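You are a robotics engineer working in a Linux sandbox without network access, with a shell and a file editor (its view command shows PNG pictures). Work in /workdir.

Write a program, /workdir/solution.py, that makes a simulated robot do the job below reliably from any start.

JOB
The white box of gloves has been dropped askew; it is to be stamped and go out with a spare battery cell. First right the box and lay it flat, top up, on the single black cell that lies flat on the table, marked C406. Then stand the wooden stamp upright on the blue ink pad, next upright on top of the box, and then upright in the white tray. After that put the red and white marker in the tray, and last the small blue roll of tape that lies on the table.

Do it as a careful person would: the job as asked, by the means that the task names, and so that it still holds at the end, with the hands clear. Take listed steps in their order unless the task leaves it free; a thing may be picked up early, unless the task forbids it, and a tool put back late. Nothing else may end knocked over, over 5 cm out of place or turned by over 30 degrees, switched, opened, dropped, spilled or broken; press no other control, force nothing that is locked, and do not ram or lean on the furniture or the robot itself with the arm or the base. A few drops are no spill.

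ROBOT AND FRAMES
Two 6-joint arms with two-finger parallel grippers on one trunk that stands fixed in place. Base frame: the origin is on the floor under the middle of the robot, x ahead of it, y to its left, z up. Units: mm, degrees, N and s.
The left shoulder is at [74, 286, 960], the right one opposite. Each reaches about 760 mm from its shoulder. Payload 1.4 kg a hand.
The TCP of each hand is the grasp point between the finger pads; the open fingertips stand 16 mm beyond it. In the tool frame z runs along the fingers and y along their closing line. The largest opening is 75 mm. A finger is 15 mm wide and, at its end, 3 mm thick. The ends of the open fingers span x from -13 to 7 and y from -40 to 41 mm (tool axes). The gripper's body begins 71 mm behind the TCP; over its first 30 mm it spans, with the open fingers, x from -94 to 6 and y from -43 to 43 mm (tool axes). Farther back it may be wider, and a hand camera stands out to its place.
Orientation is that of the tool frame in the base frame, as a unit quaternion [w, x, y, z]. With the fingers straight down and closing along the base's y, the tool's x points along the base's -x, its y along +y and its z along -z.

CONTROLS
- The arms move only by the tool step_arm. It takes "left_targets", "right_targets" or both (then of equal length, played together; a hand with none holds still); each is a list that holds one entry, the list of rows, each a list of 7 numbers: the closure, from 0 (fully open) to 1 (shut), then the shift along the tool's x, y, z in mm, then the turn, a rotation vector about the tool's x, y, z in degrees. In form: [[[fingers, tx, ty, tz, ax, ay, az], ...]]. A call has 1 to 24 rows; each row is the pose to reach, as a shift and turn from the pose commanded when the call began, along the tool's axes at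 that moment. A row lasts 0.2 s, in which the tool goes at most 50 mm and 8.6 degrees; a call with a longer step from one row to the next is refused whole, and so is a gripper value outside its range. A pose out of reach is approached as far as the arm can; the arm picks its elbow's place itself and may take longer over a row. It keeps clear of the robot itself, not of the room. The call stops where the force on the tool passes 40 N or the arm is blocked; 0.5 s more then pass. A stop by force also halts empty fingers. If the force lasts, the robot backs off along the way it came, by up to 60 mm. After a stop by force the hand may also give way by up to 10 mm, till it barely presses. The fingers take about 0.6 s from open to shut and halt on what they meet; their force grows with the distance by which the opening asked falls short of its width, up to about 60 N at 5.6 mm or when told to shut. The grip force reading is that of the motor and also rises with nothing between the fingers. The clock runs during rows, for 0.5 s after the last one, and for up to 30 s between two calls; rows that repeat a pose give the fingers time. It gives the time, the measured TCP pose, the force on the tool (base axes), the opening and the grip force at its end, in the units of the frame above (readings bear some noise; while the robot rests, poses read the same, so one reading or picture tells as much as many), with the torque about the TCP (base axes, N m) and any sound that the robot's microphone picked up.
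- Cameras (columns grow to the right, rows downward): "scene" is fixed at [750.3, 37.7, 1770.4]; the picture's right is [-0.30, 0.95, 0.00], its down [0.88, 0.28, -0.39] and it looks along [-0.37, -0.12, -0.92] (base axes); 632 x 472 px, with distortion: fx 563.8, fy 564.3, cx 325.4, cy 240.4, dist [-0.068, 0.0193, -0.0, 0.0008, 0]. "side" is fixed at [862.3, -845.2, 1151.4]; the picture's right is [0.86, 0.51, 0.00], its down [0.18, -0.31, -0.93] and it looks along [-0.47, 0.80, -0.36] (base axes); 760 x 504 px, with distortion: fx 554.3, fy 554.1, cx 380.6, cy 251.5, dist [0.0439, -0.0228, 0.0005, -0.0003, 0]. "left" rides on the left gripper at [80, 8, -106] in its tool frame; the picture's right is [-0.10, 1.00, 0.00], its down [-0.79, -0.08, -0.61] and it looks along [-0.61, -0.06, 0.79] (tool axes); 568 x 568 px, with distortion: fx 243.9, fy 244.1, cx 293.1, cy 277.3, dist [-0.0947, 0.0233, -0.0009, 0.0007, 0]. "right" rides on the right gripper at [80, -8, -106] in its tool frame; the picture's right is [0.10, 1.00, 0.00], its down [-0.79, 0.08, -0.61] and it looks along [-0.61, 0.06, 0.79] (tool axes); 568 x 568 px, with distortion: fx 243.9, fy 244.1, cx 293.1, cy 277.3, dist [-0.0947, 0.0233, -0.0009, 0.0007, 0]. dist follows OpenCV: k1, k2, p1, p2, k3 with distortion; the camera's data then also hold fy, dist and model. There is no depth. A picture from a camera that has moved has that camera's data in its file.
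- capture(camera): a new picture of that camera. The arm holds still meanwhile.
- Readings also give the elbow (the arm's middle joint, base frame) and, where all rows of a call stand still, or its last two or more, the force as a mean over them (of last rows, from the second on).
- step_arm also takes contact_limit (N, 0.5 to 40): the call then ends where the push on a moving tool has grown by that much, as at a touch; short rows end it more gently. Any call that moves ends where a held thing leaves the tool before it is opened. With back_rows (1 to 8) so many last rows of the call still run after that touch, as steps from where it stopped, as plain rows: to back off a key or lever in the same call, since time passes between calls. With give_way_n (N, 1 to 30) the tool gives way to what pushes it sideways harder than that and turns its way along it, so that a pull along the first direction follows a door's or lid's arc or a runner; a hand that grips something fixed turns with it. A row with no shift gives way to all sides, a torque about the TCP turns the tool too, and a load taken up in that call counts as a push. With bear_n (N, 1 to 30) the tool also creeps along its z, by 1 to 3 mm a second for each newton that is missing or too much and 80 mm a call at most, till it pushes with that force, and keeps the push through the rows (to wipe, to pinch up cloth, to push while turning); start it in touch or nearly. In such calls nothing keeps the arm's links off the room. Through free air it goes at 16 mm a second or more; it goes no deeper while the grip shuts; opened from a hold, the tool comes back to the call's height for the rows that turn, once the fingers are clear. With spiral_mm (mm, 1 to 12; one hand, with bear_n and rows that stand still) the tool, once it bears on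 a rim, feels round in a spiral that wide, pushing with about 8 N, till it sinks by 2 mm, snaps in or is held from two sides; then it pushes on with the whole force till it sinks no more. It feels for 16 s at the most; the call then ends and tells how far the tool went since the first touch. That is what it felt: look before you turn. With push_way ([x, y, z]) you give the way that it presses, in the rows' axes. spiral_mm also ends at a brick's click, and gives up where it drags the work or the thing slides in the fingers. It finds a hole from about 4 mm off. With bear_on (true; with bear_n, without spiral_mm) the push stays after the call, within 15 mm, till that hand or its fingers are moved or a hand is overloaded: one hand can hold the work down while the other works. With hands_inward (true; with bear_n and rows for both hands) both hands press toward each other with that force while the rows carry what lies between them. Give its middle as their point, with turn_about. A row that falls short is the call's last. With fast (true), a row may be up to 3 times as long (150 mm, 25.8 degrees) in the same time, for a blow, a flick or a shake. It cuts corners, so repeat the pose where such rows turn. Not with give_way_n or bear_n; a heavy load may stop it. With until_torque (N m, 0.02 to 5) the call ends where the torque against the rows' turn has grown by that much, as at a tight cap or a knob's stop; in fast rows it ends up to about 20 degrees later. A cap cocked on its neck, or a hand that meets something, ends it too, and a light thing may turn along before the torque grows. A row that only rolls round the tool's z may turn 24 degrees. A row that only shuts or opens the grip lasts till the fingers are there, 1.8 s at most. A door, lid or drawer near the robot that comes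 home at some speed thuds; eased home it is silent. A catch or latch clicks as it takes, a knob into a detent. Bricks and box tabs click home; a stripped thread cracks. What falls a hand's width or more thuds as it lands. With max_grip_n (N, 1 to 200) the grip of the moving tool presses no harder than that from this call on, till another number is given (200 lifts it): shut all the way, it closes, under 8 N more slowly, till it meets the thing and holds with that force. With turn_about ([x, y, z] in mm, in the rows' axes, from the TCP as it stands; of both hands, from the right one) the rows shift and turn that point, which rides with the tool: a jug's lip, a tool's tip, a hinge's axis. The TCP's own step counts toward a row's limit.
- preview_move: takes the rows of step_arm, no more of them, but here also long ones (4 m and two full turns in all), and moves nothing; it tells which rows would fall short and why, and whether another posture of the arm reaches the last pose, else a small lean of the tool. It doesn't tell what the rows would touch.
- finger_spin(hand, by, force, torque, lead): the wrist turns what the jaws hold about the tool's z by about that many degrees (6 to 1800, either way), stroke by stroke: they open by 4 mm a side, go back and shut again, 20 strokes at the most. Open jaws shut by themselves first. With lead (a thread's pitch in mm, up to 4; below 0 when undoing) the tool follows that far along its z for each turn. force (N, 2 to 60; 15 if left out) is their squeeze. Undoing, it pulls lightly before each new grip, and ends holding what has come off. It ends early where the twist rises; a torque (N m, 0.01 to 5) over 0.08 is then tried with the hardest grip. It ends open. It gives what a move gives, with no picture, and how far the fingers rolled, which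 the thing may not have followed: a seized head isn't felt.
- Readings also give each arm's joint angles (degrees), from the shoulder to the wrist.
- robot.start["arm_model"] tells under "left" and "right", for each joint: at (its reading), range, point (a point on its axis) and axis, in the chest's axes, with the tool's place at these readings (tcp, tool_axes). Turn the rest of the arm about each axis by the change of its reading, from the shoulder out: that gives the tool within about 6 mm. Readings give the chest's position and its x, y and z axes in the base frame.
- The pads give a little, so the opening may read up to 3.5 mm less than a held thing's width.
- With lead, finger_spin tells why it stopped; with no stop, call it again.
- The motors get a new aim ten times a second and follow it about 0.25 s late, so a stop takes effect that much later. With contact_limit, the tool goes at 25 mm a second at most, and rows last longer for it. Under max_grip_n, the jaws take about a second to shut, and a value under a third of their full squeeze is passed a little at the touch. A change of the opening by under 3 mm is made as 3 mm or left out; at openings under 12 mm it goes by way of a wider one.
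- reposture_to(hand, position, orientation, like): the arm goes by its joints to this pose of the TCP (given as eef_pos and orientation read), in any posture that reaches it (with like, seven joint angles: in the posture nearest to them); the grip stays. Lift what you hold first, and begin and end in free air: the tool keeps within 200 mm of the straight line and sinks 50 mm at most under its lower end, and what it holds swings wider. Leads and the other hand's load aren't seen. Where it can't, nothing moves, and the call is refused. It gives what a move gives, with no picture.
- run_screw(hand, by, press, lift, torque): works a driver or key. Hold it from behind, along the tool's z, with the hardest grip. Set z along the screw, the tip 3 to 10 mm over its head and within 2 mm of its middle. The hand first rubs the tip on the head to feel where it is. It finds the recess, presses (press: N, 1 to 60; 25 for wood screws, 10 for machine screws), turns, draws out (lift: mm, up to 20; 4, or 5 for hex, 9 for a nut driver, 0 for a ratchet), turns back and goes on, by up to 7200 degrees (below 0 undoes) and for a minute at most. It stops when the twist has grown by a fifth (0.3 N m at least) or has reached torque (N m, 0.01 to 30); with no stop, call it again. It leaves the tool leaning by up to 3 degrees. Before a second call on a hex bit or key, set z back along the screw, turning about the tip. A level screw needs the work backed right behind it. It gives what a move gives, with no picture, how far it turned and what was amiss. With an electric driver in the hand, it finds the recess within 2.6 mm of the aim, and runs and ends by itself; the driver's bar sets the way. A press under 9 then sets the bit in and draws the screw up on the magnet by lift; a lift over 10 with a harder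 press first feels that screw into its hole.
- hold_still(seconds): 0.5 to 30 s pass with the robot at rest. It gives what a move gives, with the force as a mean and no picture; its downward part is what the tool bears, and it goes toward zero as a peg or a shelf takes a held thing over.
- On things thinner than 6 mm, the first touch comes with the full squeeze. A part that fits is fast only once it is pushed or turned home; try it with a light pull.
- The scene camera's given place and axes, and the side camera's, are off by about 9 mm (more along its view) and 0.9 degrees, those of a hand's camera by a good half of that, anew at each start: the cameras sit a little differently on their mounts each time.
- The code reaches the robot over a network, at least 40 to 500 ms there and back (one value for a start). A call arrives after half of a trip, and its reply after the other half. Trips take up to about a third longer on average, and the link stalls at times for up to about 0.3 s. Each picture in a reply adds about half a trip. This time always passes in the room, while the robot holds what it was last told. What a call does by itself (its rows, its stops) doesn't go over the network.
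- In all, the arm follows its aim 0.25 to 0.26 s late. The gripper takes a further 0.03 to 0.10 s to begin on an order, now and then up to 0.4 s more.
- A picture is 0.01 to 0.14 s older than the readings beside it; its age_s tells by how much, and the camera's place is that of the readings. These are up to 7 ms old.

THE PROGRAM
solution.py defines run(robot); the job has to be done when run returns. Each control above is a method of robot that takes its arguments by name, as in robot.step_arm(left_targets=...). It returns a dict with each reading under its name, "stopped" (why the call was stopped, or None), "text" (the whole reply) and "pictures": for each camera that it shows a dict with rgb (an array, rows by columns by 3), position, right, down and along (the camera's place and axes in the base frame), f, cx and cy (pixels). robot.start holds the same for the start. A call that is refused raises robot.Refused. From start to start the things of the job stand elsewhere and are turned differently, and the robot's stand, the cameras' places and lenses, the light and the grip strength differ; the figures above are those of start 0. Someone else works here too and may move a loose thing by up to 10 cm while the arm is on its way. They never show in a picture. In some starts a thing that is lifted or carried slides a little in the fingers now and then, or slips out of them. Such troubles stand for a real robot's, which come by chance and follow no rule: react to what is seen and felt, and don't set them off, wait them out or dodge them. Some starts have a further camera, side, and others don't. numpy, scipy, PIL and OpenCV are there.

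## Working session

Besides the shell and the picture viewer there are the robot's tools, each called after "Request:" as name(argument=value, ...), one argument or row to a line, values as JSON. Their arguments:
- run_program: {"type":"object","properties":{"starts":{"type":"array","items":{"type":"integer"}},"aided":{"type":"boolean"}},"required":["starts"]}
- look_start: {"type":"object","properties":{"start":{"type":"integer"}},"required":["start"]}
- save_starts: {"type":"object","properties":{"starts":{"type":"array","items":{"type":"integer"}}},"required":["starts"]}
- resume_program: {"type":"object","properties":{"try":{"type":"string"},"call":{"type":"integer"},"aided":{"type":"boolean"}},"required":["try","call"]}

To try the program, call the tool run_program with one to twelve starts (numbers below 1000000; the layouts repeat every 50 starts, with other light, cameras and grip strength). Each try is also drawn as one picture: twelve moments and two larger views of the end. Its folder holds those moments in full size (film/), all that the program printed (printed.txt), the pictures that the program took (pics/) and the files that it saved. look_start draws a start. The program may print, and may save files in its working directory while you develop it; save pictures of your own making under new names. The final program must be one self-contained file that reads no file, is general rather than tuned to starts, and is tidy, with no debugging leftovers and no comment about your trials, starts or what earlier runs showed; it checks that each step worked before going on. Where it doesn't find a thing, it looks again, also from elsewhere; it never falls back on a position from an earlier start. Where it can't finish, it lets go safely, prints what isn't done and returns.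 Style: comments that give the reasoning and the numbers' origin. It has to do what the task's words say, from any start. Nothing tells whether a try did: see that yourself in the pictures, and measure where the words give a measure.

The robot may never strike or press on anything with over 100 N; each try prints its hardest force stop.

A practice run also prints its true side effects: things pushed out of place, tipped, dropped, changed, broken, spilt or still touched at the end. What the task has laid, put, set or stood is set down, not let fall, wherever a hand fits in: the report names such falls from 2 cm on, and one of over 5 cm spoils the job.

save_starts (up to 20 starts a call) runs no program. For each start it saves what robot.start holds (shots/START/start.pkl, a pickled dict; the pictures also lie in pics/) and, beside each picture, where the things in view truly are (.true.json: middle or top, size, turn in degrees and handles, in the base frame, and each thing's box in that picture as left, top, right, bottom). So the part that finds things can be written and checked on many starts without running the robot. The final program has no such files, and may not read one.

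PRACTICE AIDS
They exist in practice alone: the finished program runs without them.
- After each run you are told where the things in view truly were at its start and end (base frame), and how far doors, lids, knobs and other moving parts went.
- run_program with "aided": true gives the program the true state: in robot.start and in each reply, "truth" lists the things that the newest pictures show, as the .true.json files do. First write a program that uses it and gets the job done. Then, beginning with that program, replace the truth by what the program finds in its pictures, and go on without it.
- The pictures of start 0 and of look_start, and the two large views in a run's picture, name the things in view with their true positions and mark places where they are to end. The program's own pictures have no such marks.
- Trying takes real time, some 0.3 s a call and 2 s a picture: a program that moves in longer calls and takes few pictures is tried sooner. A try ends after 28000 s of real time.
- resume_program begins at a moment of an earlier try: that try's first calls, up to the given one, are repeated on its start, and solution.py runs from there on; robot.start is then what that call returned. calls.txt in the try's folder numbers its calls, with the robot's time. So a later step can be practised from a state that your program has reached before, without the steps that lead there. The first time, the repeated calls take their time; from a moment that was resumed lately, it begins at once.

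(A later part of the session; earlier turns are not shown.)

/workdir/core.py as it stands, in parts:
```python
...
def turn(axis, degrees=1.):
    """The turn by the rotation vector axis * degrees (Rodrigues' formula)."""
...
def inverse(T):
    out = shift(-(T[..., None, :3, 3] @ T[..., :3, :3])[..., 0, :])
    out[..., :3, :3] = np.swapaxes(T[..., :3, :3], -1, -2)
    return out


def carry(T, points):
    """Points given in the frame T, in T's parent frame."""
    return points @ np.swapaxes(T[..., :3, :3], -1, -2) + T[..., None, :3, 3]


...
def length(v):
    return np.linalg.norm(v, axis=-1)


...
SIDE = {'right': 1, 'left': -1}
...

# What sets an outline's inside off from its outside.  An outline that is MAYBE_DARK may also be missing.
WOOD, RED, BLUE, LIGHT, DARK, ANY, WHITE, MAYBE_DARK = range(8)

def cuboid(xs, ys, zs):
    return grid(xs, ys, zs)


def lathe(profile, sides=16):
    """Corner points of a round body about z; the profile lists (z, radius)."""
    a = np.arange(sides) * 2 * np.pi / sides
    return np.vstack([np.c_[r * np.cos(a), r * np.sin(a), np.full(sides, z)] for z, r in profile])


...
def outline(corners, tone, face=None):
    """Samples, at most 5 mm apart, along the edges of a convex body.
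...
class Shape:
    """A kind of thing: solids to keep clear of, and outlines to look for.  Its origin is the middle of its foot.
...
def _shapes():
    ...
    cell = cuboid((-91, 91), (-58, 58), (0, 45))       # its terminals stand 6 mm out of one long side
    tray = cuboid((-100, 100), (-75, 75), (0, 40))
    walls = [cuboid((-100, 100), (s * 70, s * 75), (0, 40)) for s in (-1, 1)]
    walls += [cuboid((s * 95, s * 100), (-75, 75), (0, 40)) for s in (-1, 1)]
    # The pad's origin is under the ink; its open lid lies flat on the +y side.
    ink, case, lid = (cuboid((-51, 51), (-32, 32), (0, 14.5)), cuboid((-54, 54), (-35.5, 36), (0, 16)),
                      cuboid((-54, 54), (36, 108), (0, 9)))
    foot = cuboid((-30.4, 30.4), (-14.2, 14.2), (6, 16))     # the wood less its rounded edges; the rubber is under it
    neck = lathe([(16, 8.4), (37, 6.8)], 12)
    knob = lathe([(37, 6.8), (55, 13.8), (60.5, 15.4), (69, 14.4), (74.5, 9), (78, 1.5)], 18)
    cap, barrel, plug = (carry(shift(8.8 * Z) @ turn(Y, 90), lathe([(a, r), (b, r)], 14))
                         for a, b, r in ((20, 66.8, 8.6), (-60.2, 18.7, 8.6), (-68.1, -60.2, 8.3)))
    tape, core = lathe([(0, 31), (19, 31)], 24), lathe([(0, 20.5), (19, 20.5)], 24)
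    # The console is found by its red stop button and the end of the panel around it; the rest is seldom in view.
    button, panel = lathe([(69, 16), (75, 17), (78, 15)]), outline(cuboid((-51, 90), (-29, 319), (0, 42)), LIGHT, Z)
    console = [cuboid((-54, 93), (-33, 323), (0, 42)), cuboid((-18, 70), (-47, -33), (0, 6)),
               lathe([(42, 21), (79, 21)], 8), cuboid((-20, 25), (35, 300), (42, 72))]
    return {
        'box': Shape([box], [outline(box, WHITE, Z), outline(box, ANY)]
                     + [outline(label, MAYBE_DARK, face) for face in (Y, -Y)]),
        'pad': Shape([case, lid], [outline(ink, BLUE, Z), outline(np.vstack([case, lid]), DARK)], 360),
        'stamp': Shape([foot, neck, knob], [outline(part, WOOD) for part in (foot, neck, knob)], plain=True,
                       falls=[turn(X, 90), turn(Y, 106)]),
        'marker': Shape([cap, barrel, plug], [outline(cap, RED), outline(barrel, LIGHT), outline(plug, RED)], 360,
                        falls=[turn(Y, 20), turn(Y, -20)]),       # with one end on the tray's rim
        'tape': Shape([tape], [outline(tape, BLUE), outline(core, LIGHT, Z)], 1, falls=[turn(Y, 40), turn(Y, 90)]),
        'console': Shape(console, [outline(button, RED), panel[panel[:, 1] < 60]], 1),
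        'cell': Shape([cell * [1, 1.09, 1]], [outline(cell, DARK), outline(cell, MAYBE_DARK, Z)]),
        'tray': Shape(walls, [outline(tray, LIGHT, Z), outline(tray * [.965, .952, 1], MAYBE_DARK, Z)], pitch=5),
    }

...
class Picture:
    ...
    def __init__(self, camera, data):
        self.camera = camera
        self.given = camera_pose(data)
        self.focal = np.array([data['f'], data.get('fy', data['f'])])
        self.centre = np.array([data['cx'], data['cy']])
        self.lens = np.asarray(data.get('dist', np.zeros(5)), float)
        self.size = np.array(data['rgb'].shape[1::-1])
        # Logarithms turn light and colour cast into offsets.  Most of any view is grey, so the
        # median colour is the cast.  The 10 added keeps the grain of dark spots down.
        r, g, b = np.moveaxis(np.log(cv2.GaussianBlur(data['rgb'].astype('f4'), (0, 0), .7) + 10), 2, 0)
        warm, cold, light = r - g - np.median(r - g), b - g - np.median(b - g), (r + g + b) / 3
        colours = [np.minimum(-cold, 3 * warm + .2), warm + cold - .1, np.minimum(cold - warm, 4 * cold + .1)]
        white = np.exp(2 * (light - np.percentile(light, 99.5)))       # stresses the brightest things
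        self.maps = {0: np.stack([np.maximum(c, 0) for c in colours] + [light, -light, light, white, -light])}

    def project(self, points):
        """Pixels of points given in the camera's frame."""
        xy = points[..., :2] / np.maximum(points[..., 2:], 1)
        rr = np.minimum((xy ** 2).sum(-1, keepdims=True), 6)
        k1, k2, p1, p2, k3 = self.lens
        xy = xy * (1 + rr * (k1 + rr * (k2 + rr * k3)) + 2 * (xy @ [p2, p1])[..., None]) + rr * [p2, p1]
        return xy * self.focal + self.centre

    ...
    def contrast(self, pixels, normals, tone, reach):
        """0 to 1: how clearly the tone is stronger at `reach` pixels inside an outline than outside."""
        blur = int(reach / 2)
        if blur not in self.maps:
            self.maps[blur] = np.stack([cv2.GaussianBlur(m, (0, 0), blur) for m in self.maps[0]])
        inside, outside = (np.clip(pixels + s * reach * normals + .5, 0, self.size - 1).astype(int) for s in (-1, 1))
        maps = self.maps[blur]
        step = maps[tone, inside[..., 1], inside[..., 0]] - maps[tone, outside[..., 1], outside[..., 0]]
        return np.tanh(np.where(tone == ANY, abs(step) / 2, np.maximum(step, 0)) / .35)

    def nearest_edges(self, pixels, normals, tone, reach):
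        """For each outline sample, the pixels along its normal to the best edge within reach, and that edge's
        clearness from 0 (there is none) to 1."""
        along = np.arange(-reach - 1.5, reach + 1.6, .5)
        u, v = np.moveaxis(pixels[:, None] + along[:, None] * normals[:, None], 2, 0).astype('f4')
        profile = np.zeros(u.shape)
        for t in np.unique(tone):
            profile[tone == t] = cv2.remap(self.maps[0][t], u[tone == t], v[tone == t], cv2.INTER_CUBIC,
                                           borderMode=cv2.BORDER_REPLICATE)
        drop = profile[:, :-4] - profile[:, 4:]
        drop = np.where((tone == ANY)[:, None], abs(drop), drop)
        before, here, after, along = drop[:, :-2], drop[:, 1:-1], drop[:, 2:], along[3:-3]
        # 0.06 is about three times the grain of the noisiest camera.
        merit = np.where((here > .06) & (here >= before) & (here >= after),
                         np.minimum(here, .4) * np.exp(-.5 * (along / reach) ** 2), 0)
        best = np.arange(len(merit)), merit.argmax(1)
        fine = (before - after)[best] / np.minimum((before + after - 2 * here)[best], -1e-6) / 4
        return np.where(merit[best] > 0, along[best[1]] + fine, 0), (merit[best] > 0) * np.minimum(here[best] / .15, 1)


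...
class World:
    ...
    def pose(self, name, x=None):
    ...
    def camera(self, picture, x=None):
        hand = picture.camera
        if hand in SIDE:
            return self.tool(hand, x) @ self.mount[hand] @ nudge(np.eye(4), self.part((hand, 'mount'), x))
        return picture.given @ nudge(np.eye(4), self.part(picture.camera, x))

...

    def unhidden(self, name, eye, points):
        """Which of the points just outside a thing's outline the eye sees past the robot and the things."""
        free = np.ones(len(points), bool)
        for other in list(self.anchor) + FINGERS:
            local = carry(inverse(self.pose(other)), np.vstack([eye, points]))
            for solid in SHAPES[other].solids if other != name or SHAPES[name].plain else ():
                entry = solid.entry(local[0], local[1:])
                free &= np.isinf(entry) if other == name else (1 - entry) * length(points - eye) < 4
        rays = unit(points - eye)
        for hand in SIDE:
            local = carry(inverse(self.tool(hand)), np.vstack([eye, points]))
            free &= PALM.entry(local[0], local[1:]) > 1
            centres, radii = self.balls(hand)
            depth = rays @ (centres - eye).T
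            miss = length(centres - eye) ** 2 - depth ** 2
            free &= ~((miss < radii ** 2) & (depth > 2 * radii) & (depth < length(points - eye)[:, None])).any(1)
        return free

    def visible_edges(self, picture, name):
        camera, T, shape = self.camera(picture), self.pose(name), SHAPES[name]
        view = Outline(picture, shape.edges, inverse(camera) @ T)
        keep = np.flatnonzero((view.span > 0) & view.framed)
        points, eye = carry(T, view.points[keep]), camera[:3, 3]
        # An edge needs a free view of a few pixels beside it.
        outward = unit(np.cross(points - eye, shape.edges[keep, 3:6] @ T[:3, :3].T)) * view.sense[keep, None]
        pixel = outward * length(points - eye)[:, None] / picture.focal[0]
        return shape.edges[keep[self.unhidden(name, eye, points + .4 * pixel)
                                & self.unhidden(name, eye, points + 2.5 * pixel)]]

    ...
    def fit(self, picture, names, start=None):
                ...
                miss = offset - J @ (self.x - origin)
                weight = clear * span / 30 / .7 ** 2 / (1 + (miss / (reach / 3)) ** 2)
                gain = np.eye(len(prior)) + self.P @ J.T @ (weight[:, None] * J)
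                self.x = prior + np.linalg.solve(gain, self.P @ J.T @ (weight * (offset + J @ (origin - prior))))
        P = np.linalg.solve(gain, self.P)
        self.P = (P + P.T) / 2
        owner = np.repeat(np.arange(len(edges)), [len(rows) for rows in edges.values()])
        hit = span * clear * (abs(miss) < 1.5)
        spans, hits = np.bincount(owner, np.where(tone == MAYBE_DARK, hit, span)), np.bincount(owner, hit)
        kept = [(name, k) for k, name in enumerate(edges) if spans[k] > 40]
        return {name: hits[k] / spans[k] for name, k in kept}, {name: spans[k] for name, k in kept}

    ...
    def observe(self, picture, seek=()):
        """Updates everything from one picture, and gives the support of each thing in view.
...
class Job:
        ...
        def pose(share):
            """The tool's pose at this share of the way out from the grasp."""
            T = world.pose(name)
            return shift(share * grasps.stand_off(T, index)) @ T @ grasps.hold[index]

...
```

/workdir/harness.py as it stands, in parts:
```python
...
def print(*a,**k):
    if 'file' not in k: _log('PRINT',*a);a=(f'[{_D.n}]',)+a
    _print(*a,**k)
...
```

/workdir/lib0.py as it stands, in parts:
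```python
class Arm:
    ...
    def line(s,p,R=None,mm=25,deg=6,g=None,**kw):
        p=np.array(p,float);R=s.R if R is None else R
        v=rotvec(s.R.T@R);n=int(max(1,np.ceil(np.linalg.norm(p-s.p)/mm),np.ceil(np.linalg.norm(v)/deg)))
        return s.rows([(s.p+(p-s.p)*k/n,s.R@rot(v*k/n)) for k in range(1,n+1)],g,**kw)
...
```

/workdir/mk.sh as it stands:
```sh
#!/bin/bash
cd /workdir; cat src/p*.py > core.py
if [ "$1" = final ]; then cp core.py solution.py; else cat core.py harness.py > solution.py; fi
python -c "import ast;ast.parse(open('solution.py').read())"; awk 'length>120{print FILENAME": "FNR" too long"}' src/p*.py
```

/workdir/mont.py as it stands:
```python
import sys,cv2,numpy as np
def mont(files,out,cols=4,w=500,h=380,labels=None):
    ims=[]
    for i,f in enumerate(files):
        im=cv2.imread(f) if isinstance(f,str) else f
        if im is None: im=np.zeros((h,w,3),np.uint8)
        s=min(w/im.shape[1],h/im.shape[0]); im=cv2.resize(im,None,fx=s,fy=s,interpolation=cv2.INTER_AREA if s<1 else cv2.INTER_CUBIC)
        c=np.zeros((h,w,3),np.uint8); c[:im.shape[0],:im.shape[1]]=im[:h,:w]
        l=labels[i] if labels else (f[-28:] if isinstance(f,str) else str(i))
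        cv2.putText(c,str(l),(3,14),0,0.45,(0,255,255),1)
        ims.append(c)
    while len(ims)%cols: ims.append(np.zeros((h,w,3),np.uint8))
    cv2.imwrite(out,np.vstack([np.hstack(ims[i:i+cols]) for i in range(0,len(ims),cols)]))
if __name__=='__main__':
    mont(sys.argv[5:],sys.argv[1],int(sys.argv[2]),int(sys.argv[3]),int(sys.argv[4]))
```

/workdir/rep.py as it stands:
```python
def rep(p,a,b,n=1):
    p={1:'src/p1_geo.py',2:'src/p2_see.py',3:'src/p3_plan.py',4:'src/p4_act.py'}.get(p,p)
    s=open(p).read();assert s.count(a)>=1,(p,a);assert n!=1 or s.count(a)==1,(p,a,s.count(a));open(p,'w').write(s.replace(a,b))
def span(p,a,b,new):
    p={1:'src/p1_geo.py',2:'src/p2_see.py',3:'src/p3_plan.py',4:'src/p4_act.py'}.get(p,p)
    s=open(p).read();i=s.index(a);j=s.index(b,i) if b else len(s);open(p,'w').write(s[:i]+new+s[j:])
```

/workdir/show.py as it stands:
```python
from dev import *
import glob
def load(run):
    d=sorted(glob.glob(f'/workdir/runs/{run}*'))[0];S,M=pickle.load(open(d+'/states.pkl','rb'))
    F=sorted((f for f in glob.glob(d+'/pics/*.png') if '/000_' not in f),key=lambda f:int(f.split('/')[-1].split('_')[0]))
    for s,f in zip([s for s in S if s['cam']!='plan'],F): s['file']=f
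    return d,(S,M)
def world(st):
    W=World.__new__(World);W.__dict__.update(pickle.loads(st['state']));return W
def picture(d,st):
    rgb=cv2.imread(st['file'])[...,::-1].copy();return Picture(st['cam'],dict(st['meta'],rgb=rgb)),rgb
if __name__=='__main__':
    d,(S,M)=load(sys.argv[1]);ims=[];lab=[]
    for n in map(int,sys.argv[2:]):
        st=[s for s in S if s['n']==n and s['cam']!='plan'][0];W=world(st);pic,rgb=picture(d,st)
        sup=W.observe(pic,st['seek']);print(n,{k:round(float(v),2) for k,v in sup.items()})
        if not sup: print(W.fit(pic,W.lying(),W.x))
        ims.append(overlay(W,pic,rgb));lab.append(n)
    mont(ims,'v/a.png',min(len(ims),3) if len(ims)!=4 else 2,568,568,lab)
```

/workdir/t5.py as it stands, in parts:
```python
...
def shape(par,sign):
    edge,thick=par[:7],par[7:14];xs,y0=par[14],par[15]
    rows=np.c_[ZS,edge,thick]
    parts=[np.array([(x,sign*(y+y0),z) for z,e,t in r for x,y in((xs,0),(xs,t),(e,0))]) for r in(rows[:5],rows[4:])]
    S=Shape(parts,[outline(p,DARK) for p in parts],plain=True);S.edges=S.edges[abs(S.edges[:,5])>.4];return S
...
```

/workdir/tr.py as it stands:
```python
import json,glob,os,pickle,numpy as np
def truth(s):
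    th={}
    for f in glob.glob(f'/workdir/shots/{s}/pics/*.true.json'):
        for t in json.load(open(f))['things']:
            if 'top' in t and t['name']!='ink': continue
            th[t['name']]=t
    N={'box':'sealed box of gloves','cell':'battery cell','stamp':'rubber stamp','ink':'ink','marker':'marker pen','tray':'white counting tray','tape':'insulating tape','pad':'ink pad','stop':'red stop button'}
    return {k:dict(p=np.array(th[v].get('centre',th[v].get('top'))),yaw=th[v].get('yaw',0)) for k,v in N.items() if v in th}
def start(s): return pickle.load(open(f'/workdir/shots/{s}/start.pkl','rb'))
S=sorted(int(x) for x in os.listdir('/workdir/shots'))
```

View /workdir/v/a.png

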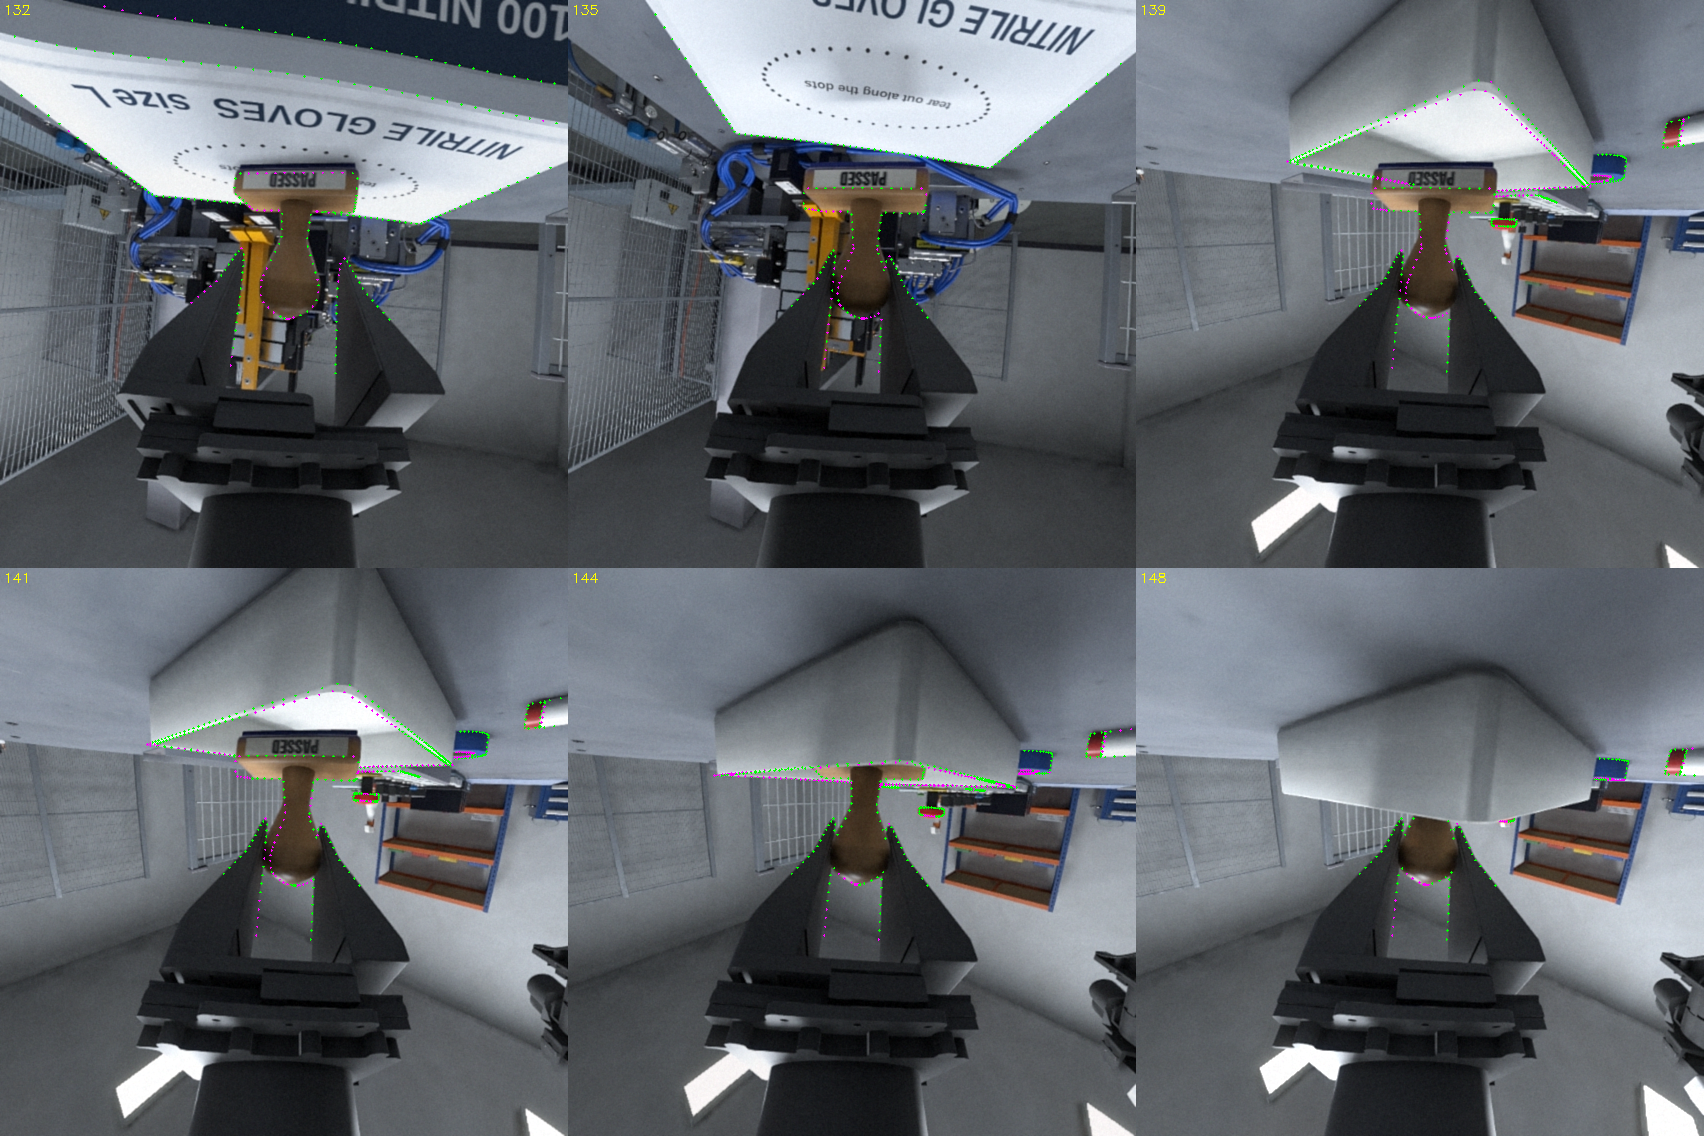

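```bash
cd /workdir && export OMP_NUM_THREADS=1 OPENBLAS_NUM_THREADS=1; cat dev.py; cat > t29.py <<'E'
from show import *
# crops of the stamp, held, from several runs
import sys
ims=[];lab=[]
for d in sorted(glob.glob('runs/026*'))+sorted(glob.glob('runs/025*')):
    d,(S,M)=load(d[5:])
    L=[s for s in S if s['cam'] in SIDE and world(s).holder.get('stamp')==s['cam']]
    for st in (L[0],L[len(L)//2]):
        W=world(st);pic,rgb=picture(d,st)
        px=pic.project(carry(inverse(W.camera(pic))@W.pose('stamp'),np.array([[0,0,35.]])))[0].astype(int)
        c=cv2.getRectSubPix(rgb,(190,190),tuple(map(float,px)));ims.append(cv2.resize(c,(285,285),interpolation=cv2.INTER_CUBIC));lab.append(d[-2:]+' '+str(st['n']))
mont(ims,'v/a.png',7,285,285,lab)
E
python t29.py
```

```text
import sys,time,pickle,os
src=''.join(open('/workdir/src/'+f).read() for f in sorted(os.listdir('/workdir/src')) if f.startswith('p') and f.endswith('.py'))
open('/workdir/core.py','w').write(src)
from core import *
import tr
from mont import mont
np.set_printoptions(precision=1,suppress=True,linewidth=200)
def true_poses(T):
    o={}
    for k,z in(('box',33),('cell',22),('stamp',39),('marker',9),('tape',9),('tray',20)):
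        if k in T: o[k]=shift(T[k]['p']-[0,0,z])@turn(Z,T[k]['yaw'])
    if 'ink' in T: o['pad']=shift(T['ink']['p']-[0,0,14])@turn(Z,T['ink']['yaw'])
    if 'stop' in T: o['console']=shift(T['stop']['p']-[0,0,71])
    return o
def overlay(W,pic,rgb,S=1):
    im=cv2.resize(rgb[...,::-1],None,fx=S,fy=S,interpolation=cv2.INTER_CUBIC)
    for n in list(W.anchor)+([(pic.camera,-1),(pic.camera,1)] if pic.camera in SIDE else []):
        e=W.visible_edges(pic,n)
        if not len(e): continue
        v=Outline(pic,e,inverse(W.camera(pic))@W.pose(n));o,c=pic.nearest_edges(v.pixels,v.normals,v.tone,2);o[c==0]=9
        for p,d in zip(v.pixels,o): cv2.circle(im,tuple(np.int32(((p+.5)*S-.5)*4)),3,(0,255,0) if abs(d)<1.5 else (255,0,255),-1,cv2.LINE_8,2)
    return im
```

View /workdir/v/a.png

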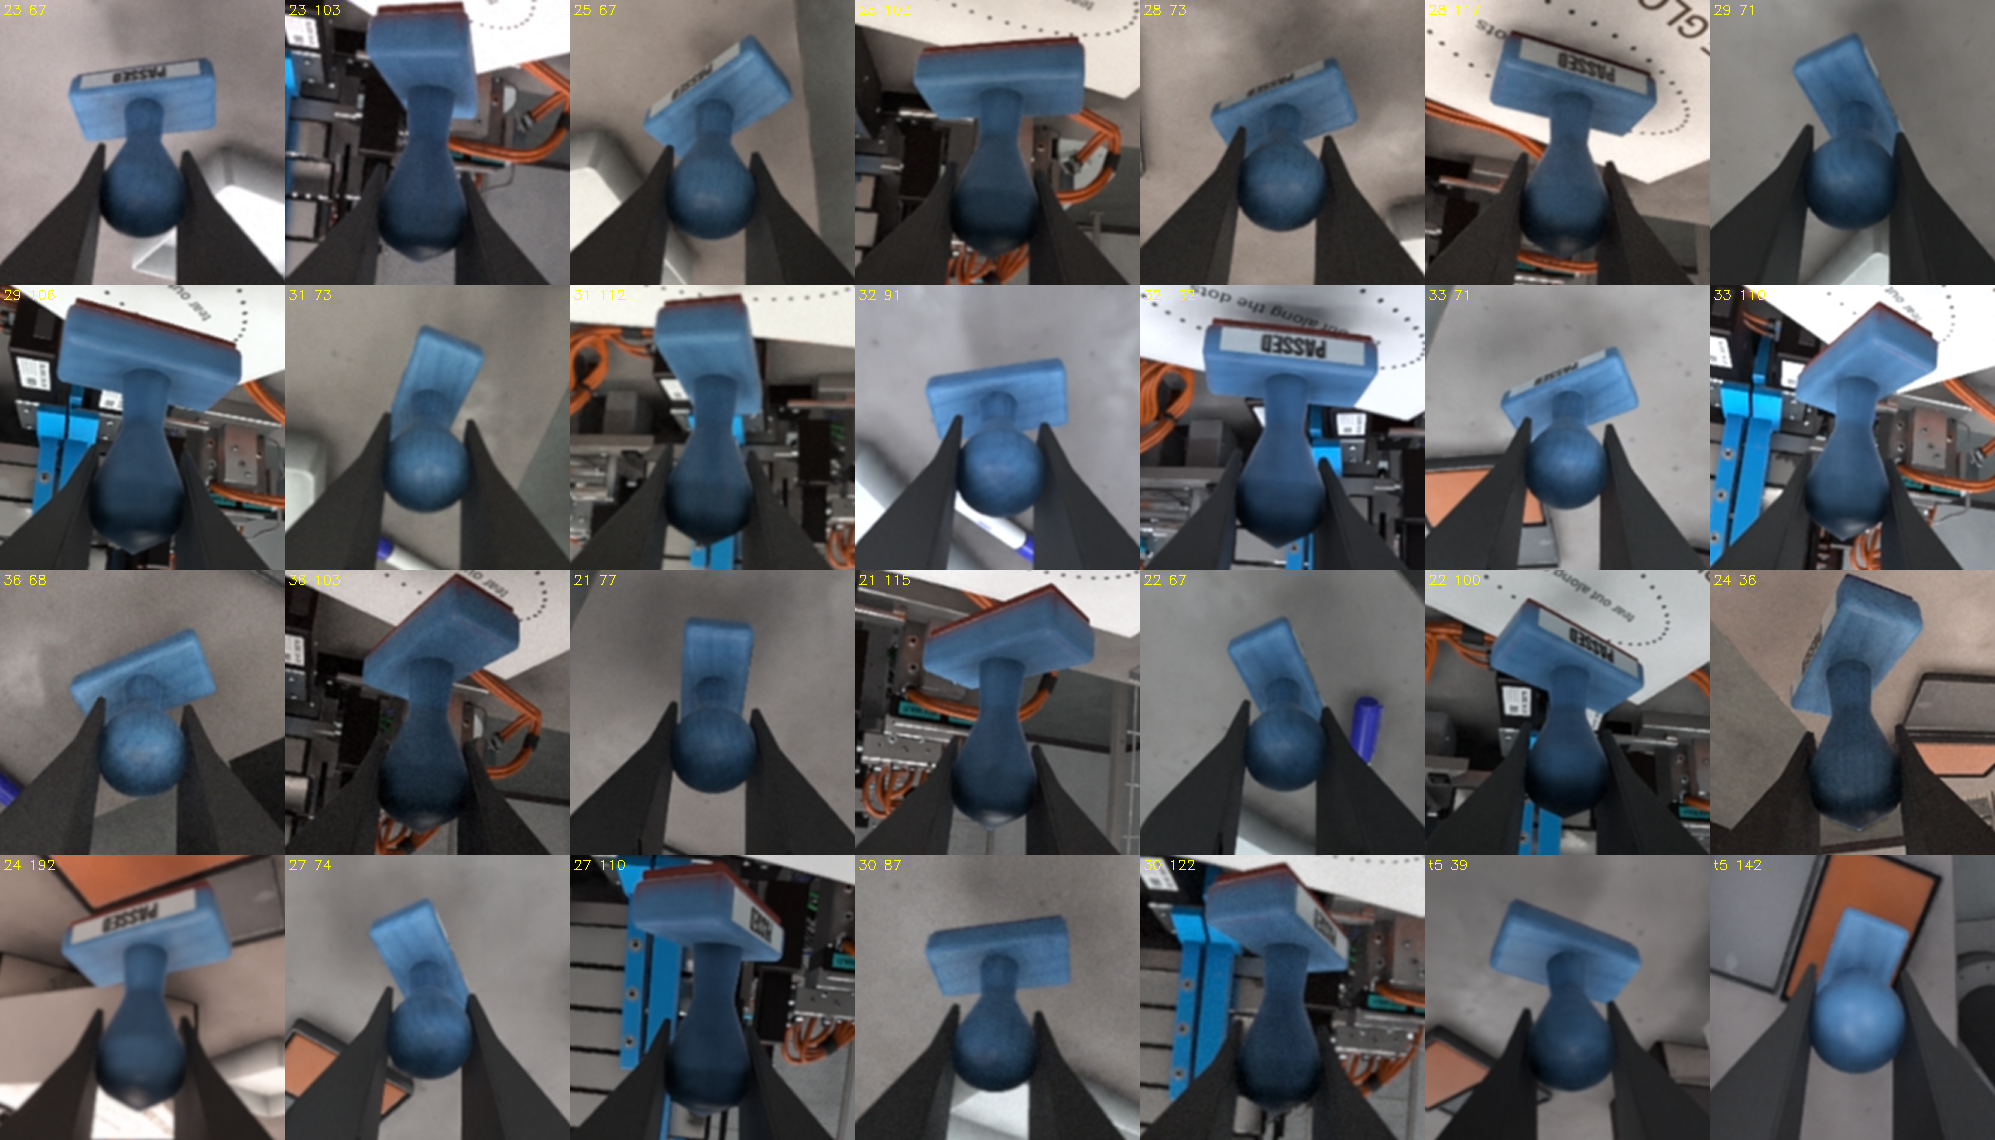

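```bash
cd /workdir && export OMP_NUM_THREADS=1 OPENBLAS_NUM_THREADS=1; cat > t30.py <<'E'
from show import *
ims=[];lab=[]
for run,n in (('026_start28',117),('026_start32',132),('026_start28',128),('026_start28',132),('025_start22',100),('025_start24',192),('026_start23',67),('026_start28',159)):
    d,(S,M)=load(run);st=[s for s in S if s['n']==n and s['cam']!='plan'][0];W=world(st);pic,rgb=picture(d,st);sup=W.observe(pic,st['seek'])
    T=inverse(W.camera(pic))@W.pose('stamp');sg=np.sign(inverse(T)[1,3])
    xs=np.arange(-36,36,.1);zs=np.arange(24,-4,-.1)
    P=np.stack(np.broadcast_arrays(xs[None],sg*16.,zs[:,None]),-1)
    px=pic.project(carry(T,P.reshape(-1,3))).reshape(len(zs),len(xs),2).astype('f4')
    im=cv2.remap(rgb[...,::-1].copy(),px[...,0],px[...,1],cv2.INTER_CUBIC)
    for z in range(0,24,5): cv2.line(im,(0,int((24-z)*10)),(25,int((24-z)*10)),(0,255,0));cv2.line(im,(695,int((24-z)*10)),(720,int((24-z)*10)),(0,255,0))
    for x in range(-30,31,5): cv2.line(im,(int((x+36)*10),260),(int((x+36)*10),280),(0,255,0))
    ims.append(im);lab.append('%s %d %.2f'%(run,n,sup['stamp']))
mont(ims,'v/a.png',2,720,280,lab)
E
python t30.py
cat > t31.py <<'E'
# true slides: the true pose of the held thing in the estimated tool frame, between looks
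from show import *
for d in sorted(glob.glob('runs/02[0-9]*'))+sorted(glob.glob('runs/03*')):
    if len(sys.argv)>1 and not any(d[5:].startswith(a) for a in sys.argv[1:]): continue
    try: d,(S,M)=load(d[5:])
    except Exception as e: continue
    last=None;out=[]
    for s in S:
        if s['cam']=='plan': last=None;continue
        W=world(s);h=[n for n in W.anchor if W.holder[n]]
        if not h or h[0] not in s['truth']: last=None if not h else last;continue
        n=h[0];p,yaw,tilt,z=s['truth'][n]
        if n!='box' and tilt>4: out.append(f'{s["n"]}:{n} tilt {tilt} w {W.opening[W.holder[n]]}')
    print(d[5:],out[:6])
E
python t31.py | cut -c1-220
```

```text
dir/runs/024_start18 ['169:marker tilt 5 w 15.6']
dir/runs/024_start19 ['241:tape tilt 11 w 60.6']
dir/runs/024_start20 []
dir/runs/024_start27 ['204:tape tilt 5 w 60.2', '206:tape tilt 5 w 60.0', '211:tape tilt 17 w 60.0']
dir/runs/024_start30 []
dir/runs/024_start34 []
dir/runs/024_start35 []
dir/runs/024_start5 []
dir/runs/025_start21 []
dir/runs/025_start22 []
dir/runs/025_start24 []
dir/runs/025_start27 ['213:tape tilt 5 w 60.2', '214:tape tilt 5 w 60.2']
dir/runs/025_start30 ['151:stamp tilt 6 w 29.0', '152:stamp tilt 6 w 29.0']
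dir/runs/025_start5 []
dir/runs/026_start23 []
dir/runs/026_start25 []
dir/runs/026_start28 ['138:stamp tilt 15 w 29.2', '139:stamp tilt 15 w 29.2', '141:stamp tilt 15 w 29.2', '144:stamp tilt 16 w 29.2', '148:stamp tilt 18 w 29.2', '150:stamp tilt 18 w 29.2']
dir/runs/026_start29 []
dir/runs/026_start31 []
dir/runs/026_start32 []
dir/runs/026_start33 []
dir/runs/026_start36 []
```

View /workdir/v/a.png

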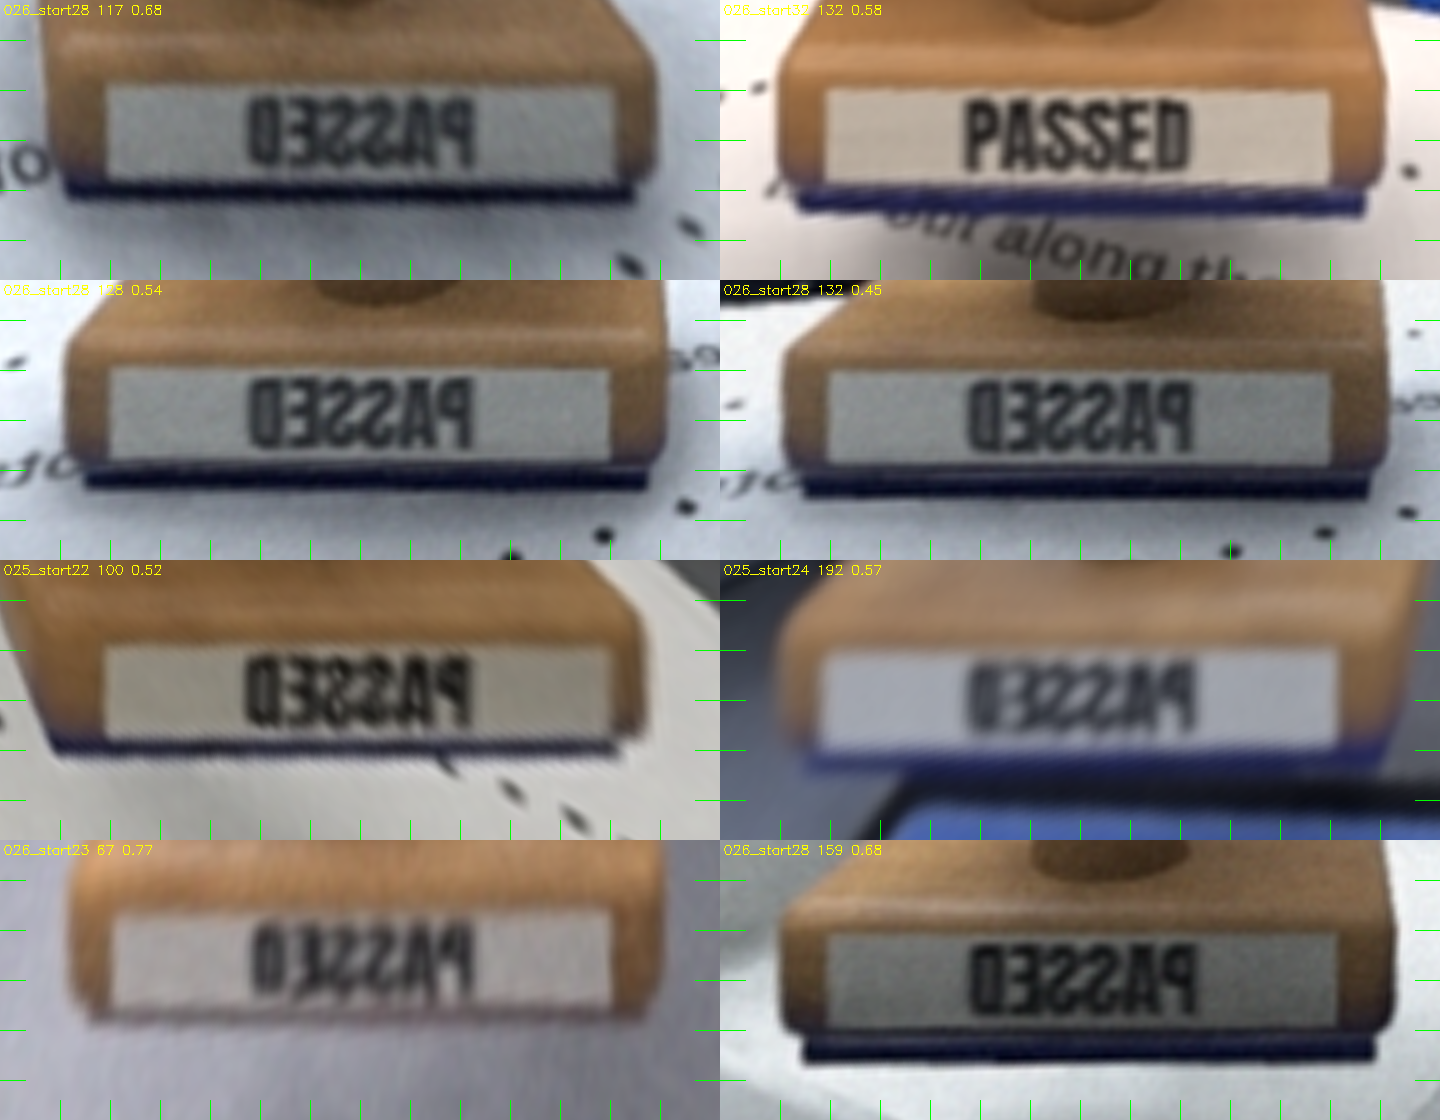

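```bash
cd /workdir && export OMP_NUM_THREADS=1 OPENBLAS_NUM_THREADS=1; cp -r src src_v3; grep -n "MAYBE_DARK" src/*.py | cut -c1-150; python - <<'E'
from rep import *
rep(1,"""# What sets an outline's inside off from its outside.  An outline that is MAYBE_DARK may also be missing.
WOOD, RED, BLUE, LIGHT, DARK, ANY, WHITE, MAYBE_DARK = range(8)""","""# What sets an outline's inside off from its outside.  MAYBE is added to it where the outline may be missing.
WOOD, RED, BLUE, LIGHT, DARK, ANY, WHITE, NO_WOOD, MAYBE = range(9)""")
rep(1,"MAYBE_DARK","MAYBE + DARK",3)
rep(1,"""    neck = lathe(""","""    wood, sticker = outline(foot, WOOD), cuboid((-25.2, 25.2), (-16, 16), (5.6, 15))      # on one of its long sides
    wood[(wood[:, 2] < 7) & (abs(wood[:, 0]) < 25), 15] += MAYBE
    neck = lathe(""")
rep(1,"""        'stamp': Shape([foot, neck, knob], [outline(part, WOOD) for part in (foot, neck, knob)], plain=True,
                       falls=[turn(X, 90), turn(Y, 106)]),""","""        'stamp': Shape([foot, neck, knob], [outline(neck, WOOD), outline(knob, WOOD), wood]
                       + [outline(sticker, MAYBE + NO_WOOD, face) for face in (Y, -Y)], plain=True,
                       falls=[turn(X, 90), turn(Y, 106)]),""")
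rep(2,"""        self.maps = {0: np.stack([np.maximum(c, 0) for c in colours] + [light, -light, light, white, -light])}""",
"""        colours = np.maximum(colours, 0)
        self.maps = {0: np.stack([*colours, light, -light, light, white, -colours[WOOD]])}""")
rep(2,"""        step = maps[tone, inside[..., 1], inside[..., 0]] - maps[tone, outside[..., 1], outside[..., 0]]""",
"""        step = maps[tone % MAYBE, inside[..., 1], inside[..., 0]] - maps[tone % MAYBE, outside[..., 1], outside[..., 0]]""")
rep(2,"cv2.remap(self.maps[0][t], u","cv2.remap(self.maps[0][t % MAYBE], u")
rep(2,"np.where(tone == MAYBE_DARK, hit, span)","np.where(tone >= MAYBE, hit, span)")
rep(2,"""    def unhidden(self, name, eye, points):
        \"\"\"Which of the points just outside a thing's outline the eye sees past the robot and the things.\"\"\"""",
"""    def unhidden(self, name, eye, points, tone):
        \"\"\"Which of the points just outside a thing's outline the eye sees past the robot and the things.\"\"\"""")
rep(2,"""                free &= np.isinf(entry) if other == name else (1 - entry) * length(points - eye) < 4""",
"""                if other == name:
                    free &= np.isinf(entry) | (tone == MAYBE + NO_WOOD)
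                else:
                    free &= (1 - entry) * length(points - eye) < 4""")
rep(2,"""        return shape.edges[keep[self.unhidden(name, eye, points + .4 * pixel)
                                & self.unhidden(name, eye, points + 2.5 * pixel)]]""",
"""        free = [self.unhidden(name, eye, points + gap * pixel, view.tone[keep]) for gap in (.4, 2.5)]
        return shape.edges[keep[np.all(free, 0)]]""")
E
./mk.sh; python show.py 026_start28 132 135 73 117 128 159
```

```text
src/p1_geo.py:193:# What sets an outline's inside off from its outside.  An outline that is MAYBE_DARK may also be missing.
src/p1_geo.py:194:WOOD, RED, BLUE, LIGHT, DARK, ANY, WHITE, MAYBE_DARK = range(8)
src/p1_geo.py:288:                     + [outline(label, MAYBE_DARK, face) for face in (Y, -Y)]),
src/p1_geo.py:296:        'cell': Shape([cell * [1, 1.09, 1]], [outline(cell, DARK), outline(cell, MAYBE_DARK, Z)]),
src/p1_geo.py:297:        'tray': Shape(walls, [outline(tray, LIGHT, Z), outline(tray * [.965, .952, 1], MAYBE_DARK, Z)], pitch=5),
src/p2_see.py:307:        spans, hits = np.bincount(owner, np.where(tone == MAYBE_DARK, hit, span)), np.bincount(owner, hit)
132 {'box': 0.97, 'stamp': 0.69}
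135 {'box': 1.0, 'stamp': 0.69}
73 {'box': 0.95, 'pad': 0.91, 'marker': 0.88, 'console': 0.94, 'cell': 0.93, 'tray': 1.0, 'stamp': 0.98}
117 {'box': 0.96, 'cell': 1.0, 'tray': 0.98, 'stamp': 0.88}
128 {'box': 0.99, 'stamp': 0.78}
159 {'marker': 0.9, 'tape': 0.69, 'console': 0.69, 'tray': 0.88, 'stamp': 0.92}
```

View /workdir/v/a.png

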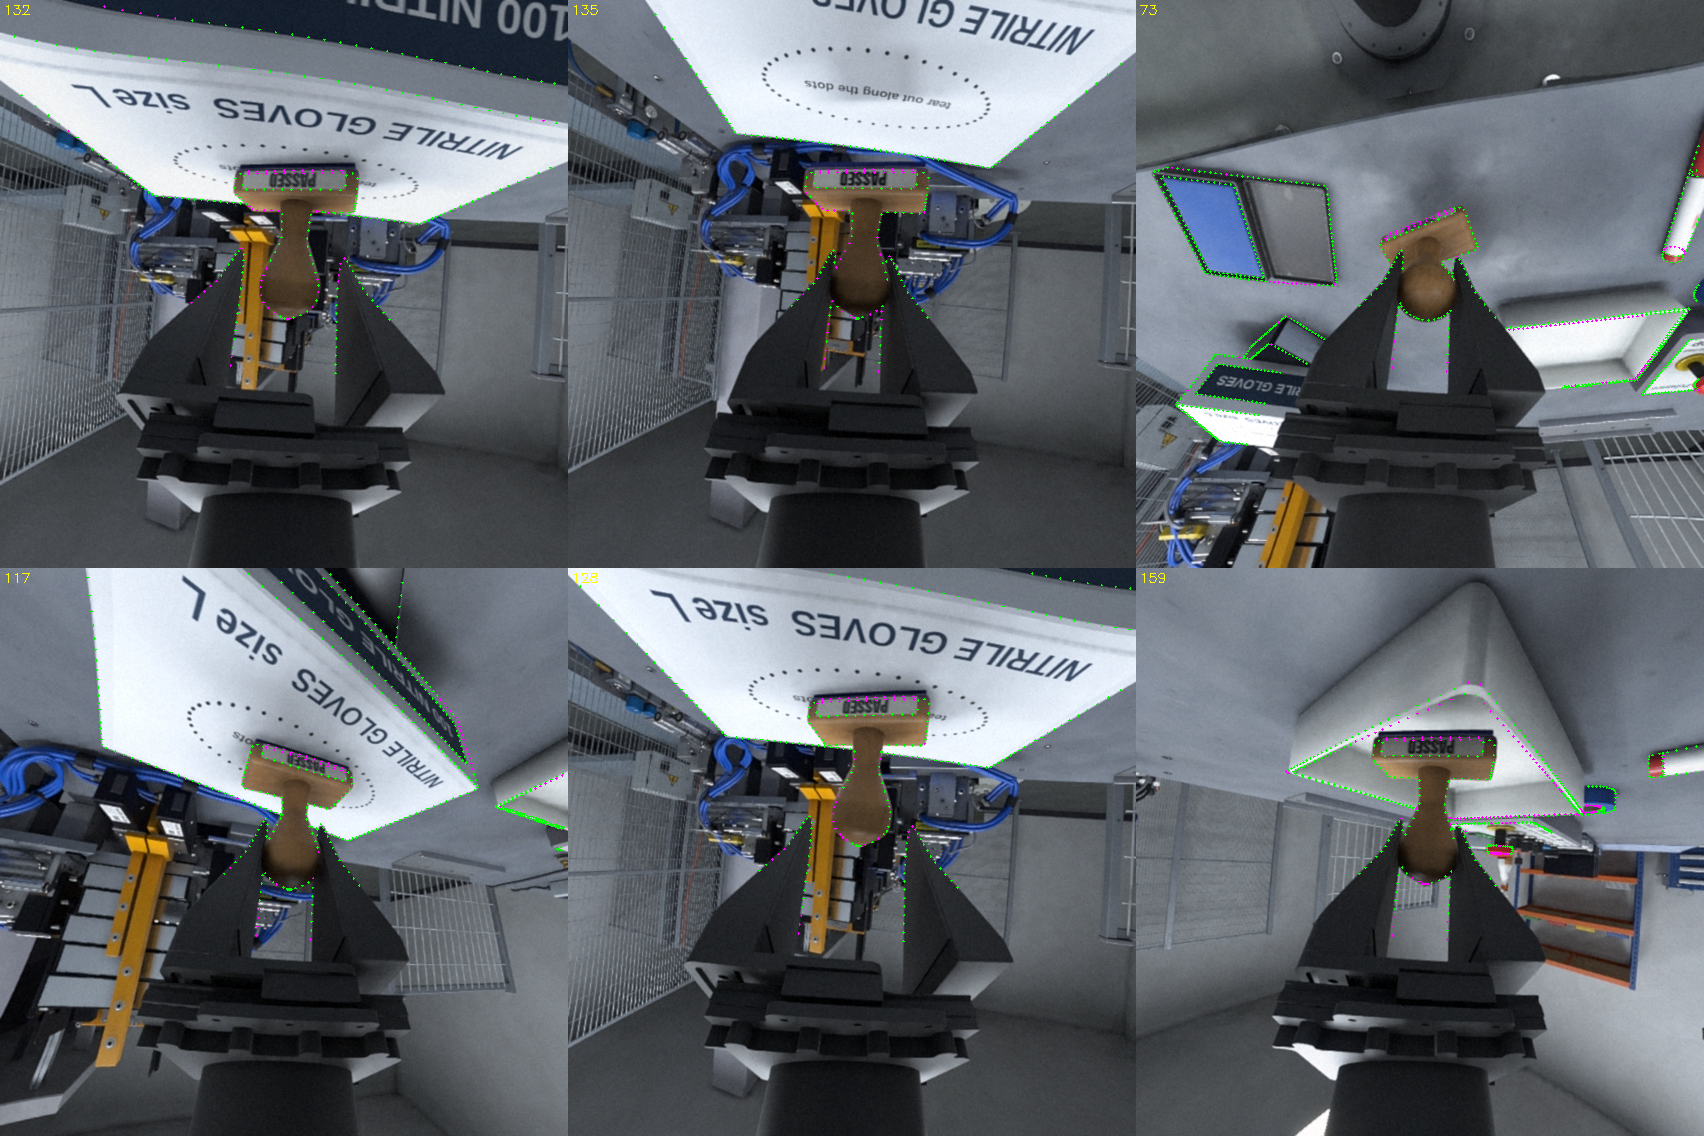

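```bash
cd /workdir && export OMP_NUM_THREADS=1 OPENBLAS_NUM_THREADS=1; nproc; cat t2.py; awk -F'[][]' '$2>=138 && $2<=156' runs/026_start25/log.txt | cut -c1-200; python - <<'E'
from show import *
d,(S,M)=load('026_start25')
last=None
for s in S:
    if s['cam']!='plan' and 'marker' in s['truth']:
        p=s['truth']['marker'][:3]
        if last is None or length(p[0]-last[0])>2: print(s['n'],s['cam'],p)
        last=p
E
python show.py 026_start32 25 27 30 42
```

```text
1
from dev import *
Z0={'box':33,'cell':22,'stamp':39,'pad':14,'marker':9,'tray':20,'tape':9,'console':71}
def one(s):
    st=tr.start(s);W=World(st);TT=true_poses(tr.truth(s));pic=Picture('scene',st['pictures']['scene']);t=time.time()
    sup=W.observe(pic,THINGS)
    e={n:(carry(W.pose(n),np.array([[0,0,Z0[n]]]))-carry(TT[n],np.array([[0,0,Z0[n]]])))[0,:2] for n in W.anchor if n in TT}
    m=np.median(list(e.values()),0)
    o=[]
    for n in THINGS:
        if n not in W.anchor: o.append(n[:3]+' -----');continue
        d=length(e[n]-m) if n in e else -1
        a=abs((heading(W.pose(n))-heading(TT[n])+SHAPES[n].period/2)%SHAPES[n].period-SHAPES[n].period/2) if n in TT and n not in('marker',) else 0
        o.append(f'{n[:3]} {100*W.trust.get(n,0):.0f}'+(f' !{d:.0f}' if d>10 else '')+(f' a{a:.0f}' if a>6 else ''))
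    print(s,'%.0fs'%(time.time()-t),'|'.join(o),flush=True)
    return overlay(W,pic,st['pictures']['scene']['rgb'],2)
if __name__=='__main__':
    L=list(map(int,sys.argv[1:])) or tr.S
    ims=[one(s) for s in L]
    mont(ims[:6],'v/a.png',3,640,480,L[:6])
[139] look right 0.9s box82 mar73 tap54 con62 tra92 sta81  d 1.5 0.4 err tap5 con5 held stamp (array([429.,  46., 764.]), 150.0, 2) est tilt 1 w 28.8
[142] look right 0.8s box78 sta98 mar77 tap71 con72 tra96  d 1.7 0.2 err tap4 con4
[142] PLAN marker tray 0.7s (5.8, 'left', 16, array([1.9, 0. , 2.1]), array([8., 8.]), -135)
[149] look left 1.7s box95 pad67 sta59 mar83 cel92 tra99  d 4.4 0.6 err tap4 con4 cel4
[151]  bring 2 miss [-1.2  1.4 -0.4] 0.3 z 783
[152] look left 3.8s box98 pad62 sta71 mar78 cel83 tra98 MOVED ['marker'] d 2.4 0.7 err pad4 tap5 con4 cel4
[152] PRINT Trying again: things have shifted around the marker.
4 scene (array([301., 121., 729.]), -56.0, 0)
152 left (array([321.,  25., 729.]), -61.0, 0)
173 left (array([320.,  26., 784.]), -61.0, 1)
177 scene (array([441.,  97., 785.]), -45.0, 0)
180 left (array([444., 100., 776.]), -45.0, 1)
182 left (array([443.,  99., 752.]), -45.0, 0)
186 left (array([448.,  97., 733.]), -45.0, 1)
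25 {'box': 0.97, 'cell': 0.97, 'tray': 0.58}
27 {'box': 0.97, 'marker': 0.65, 'cell': 1.0, 'tray': 0.53}
30 {'box': 0.99, 'marker': 0.66, 'cell': 1.0, 'tray': 0.6}
42 {'box': 0.97, 'console': 0.36, 'tray': 0.96}
```

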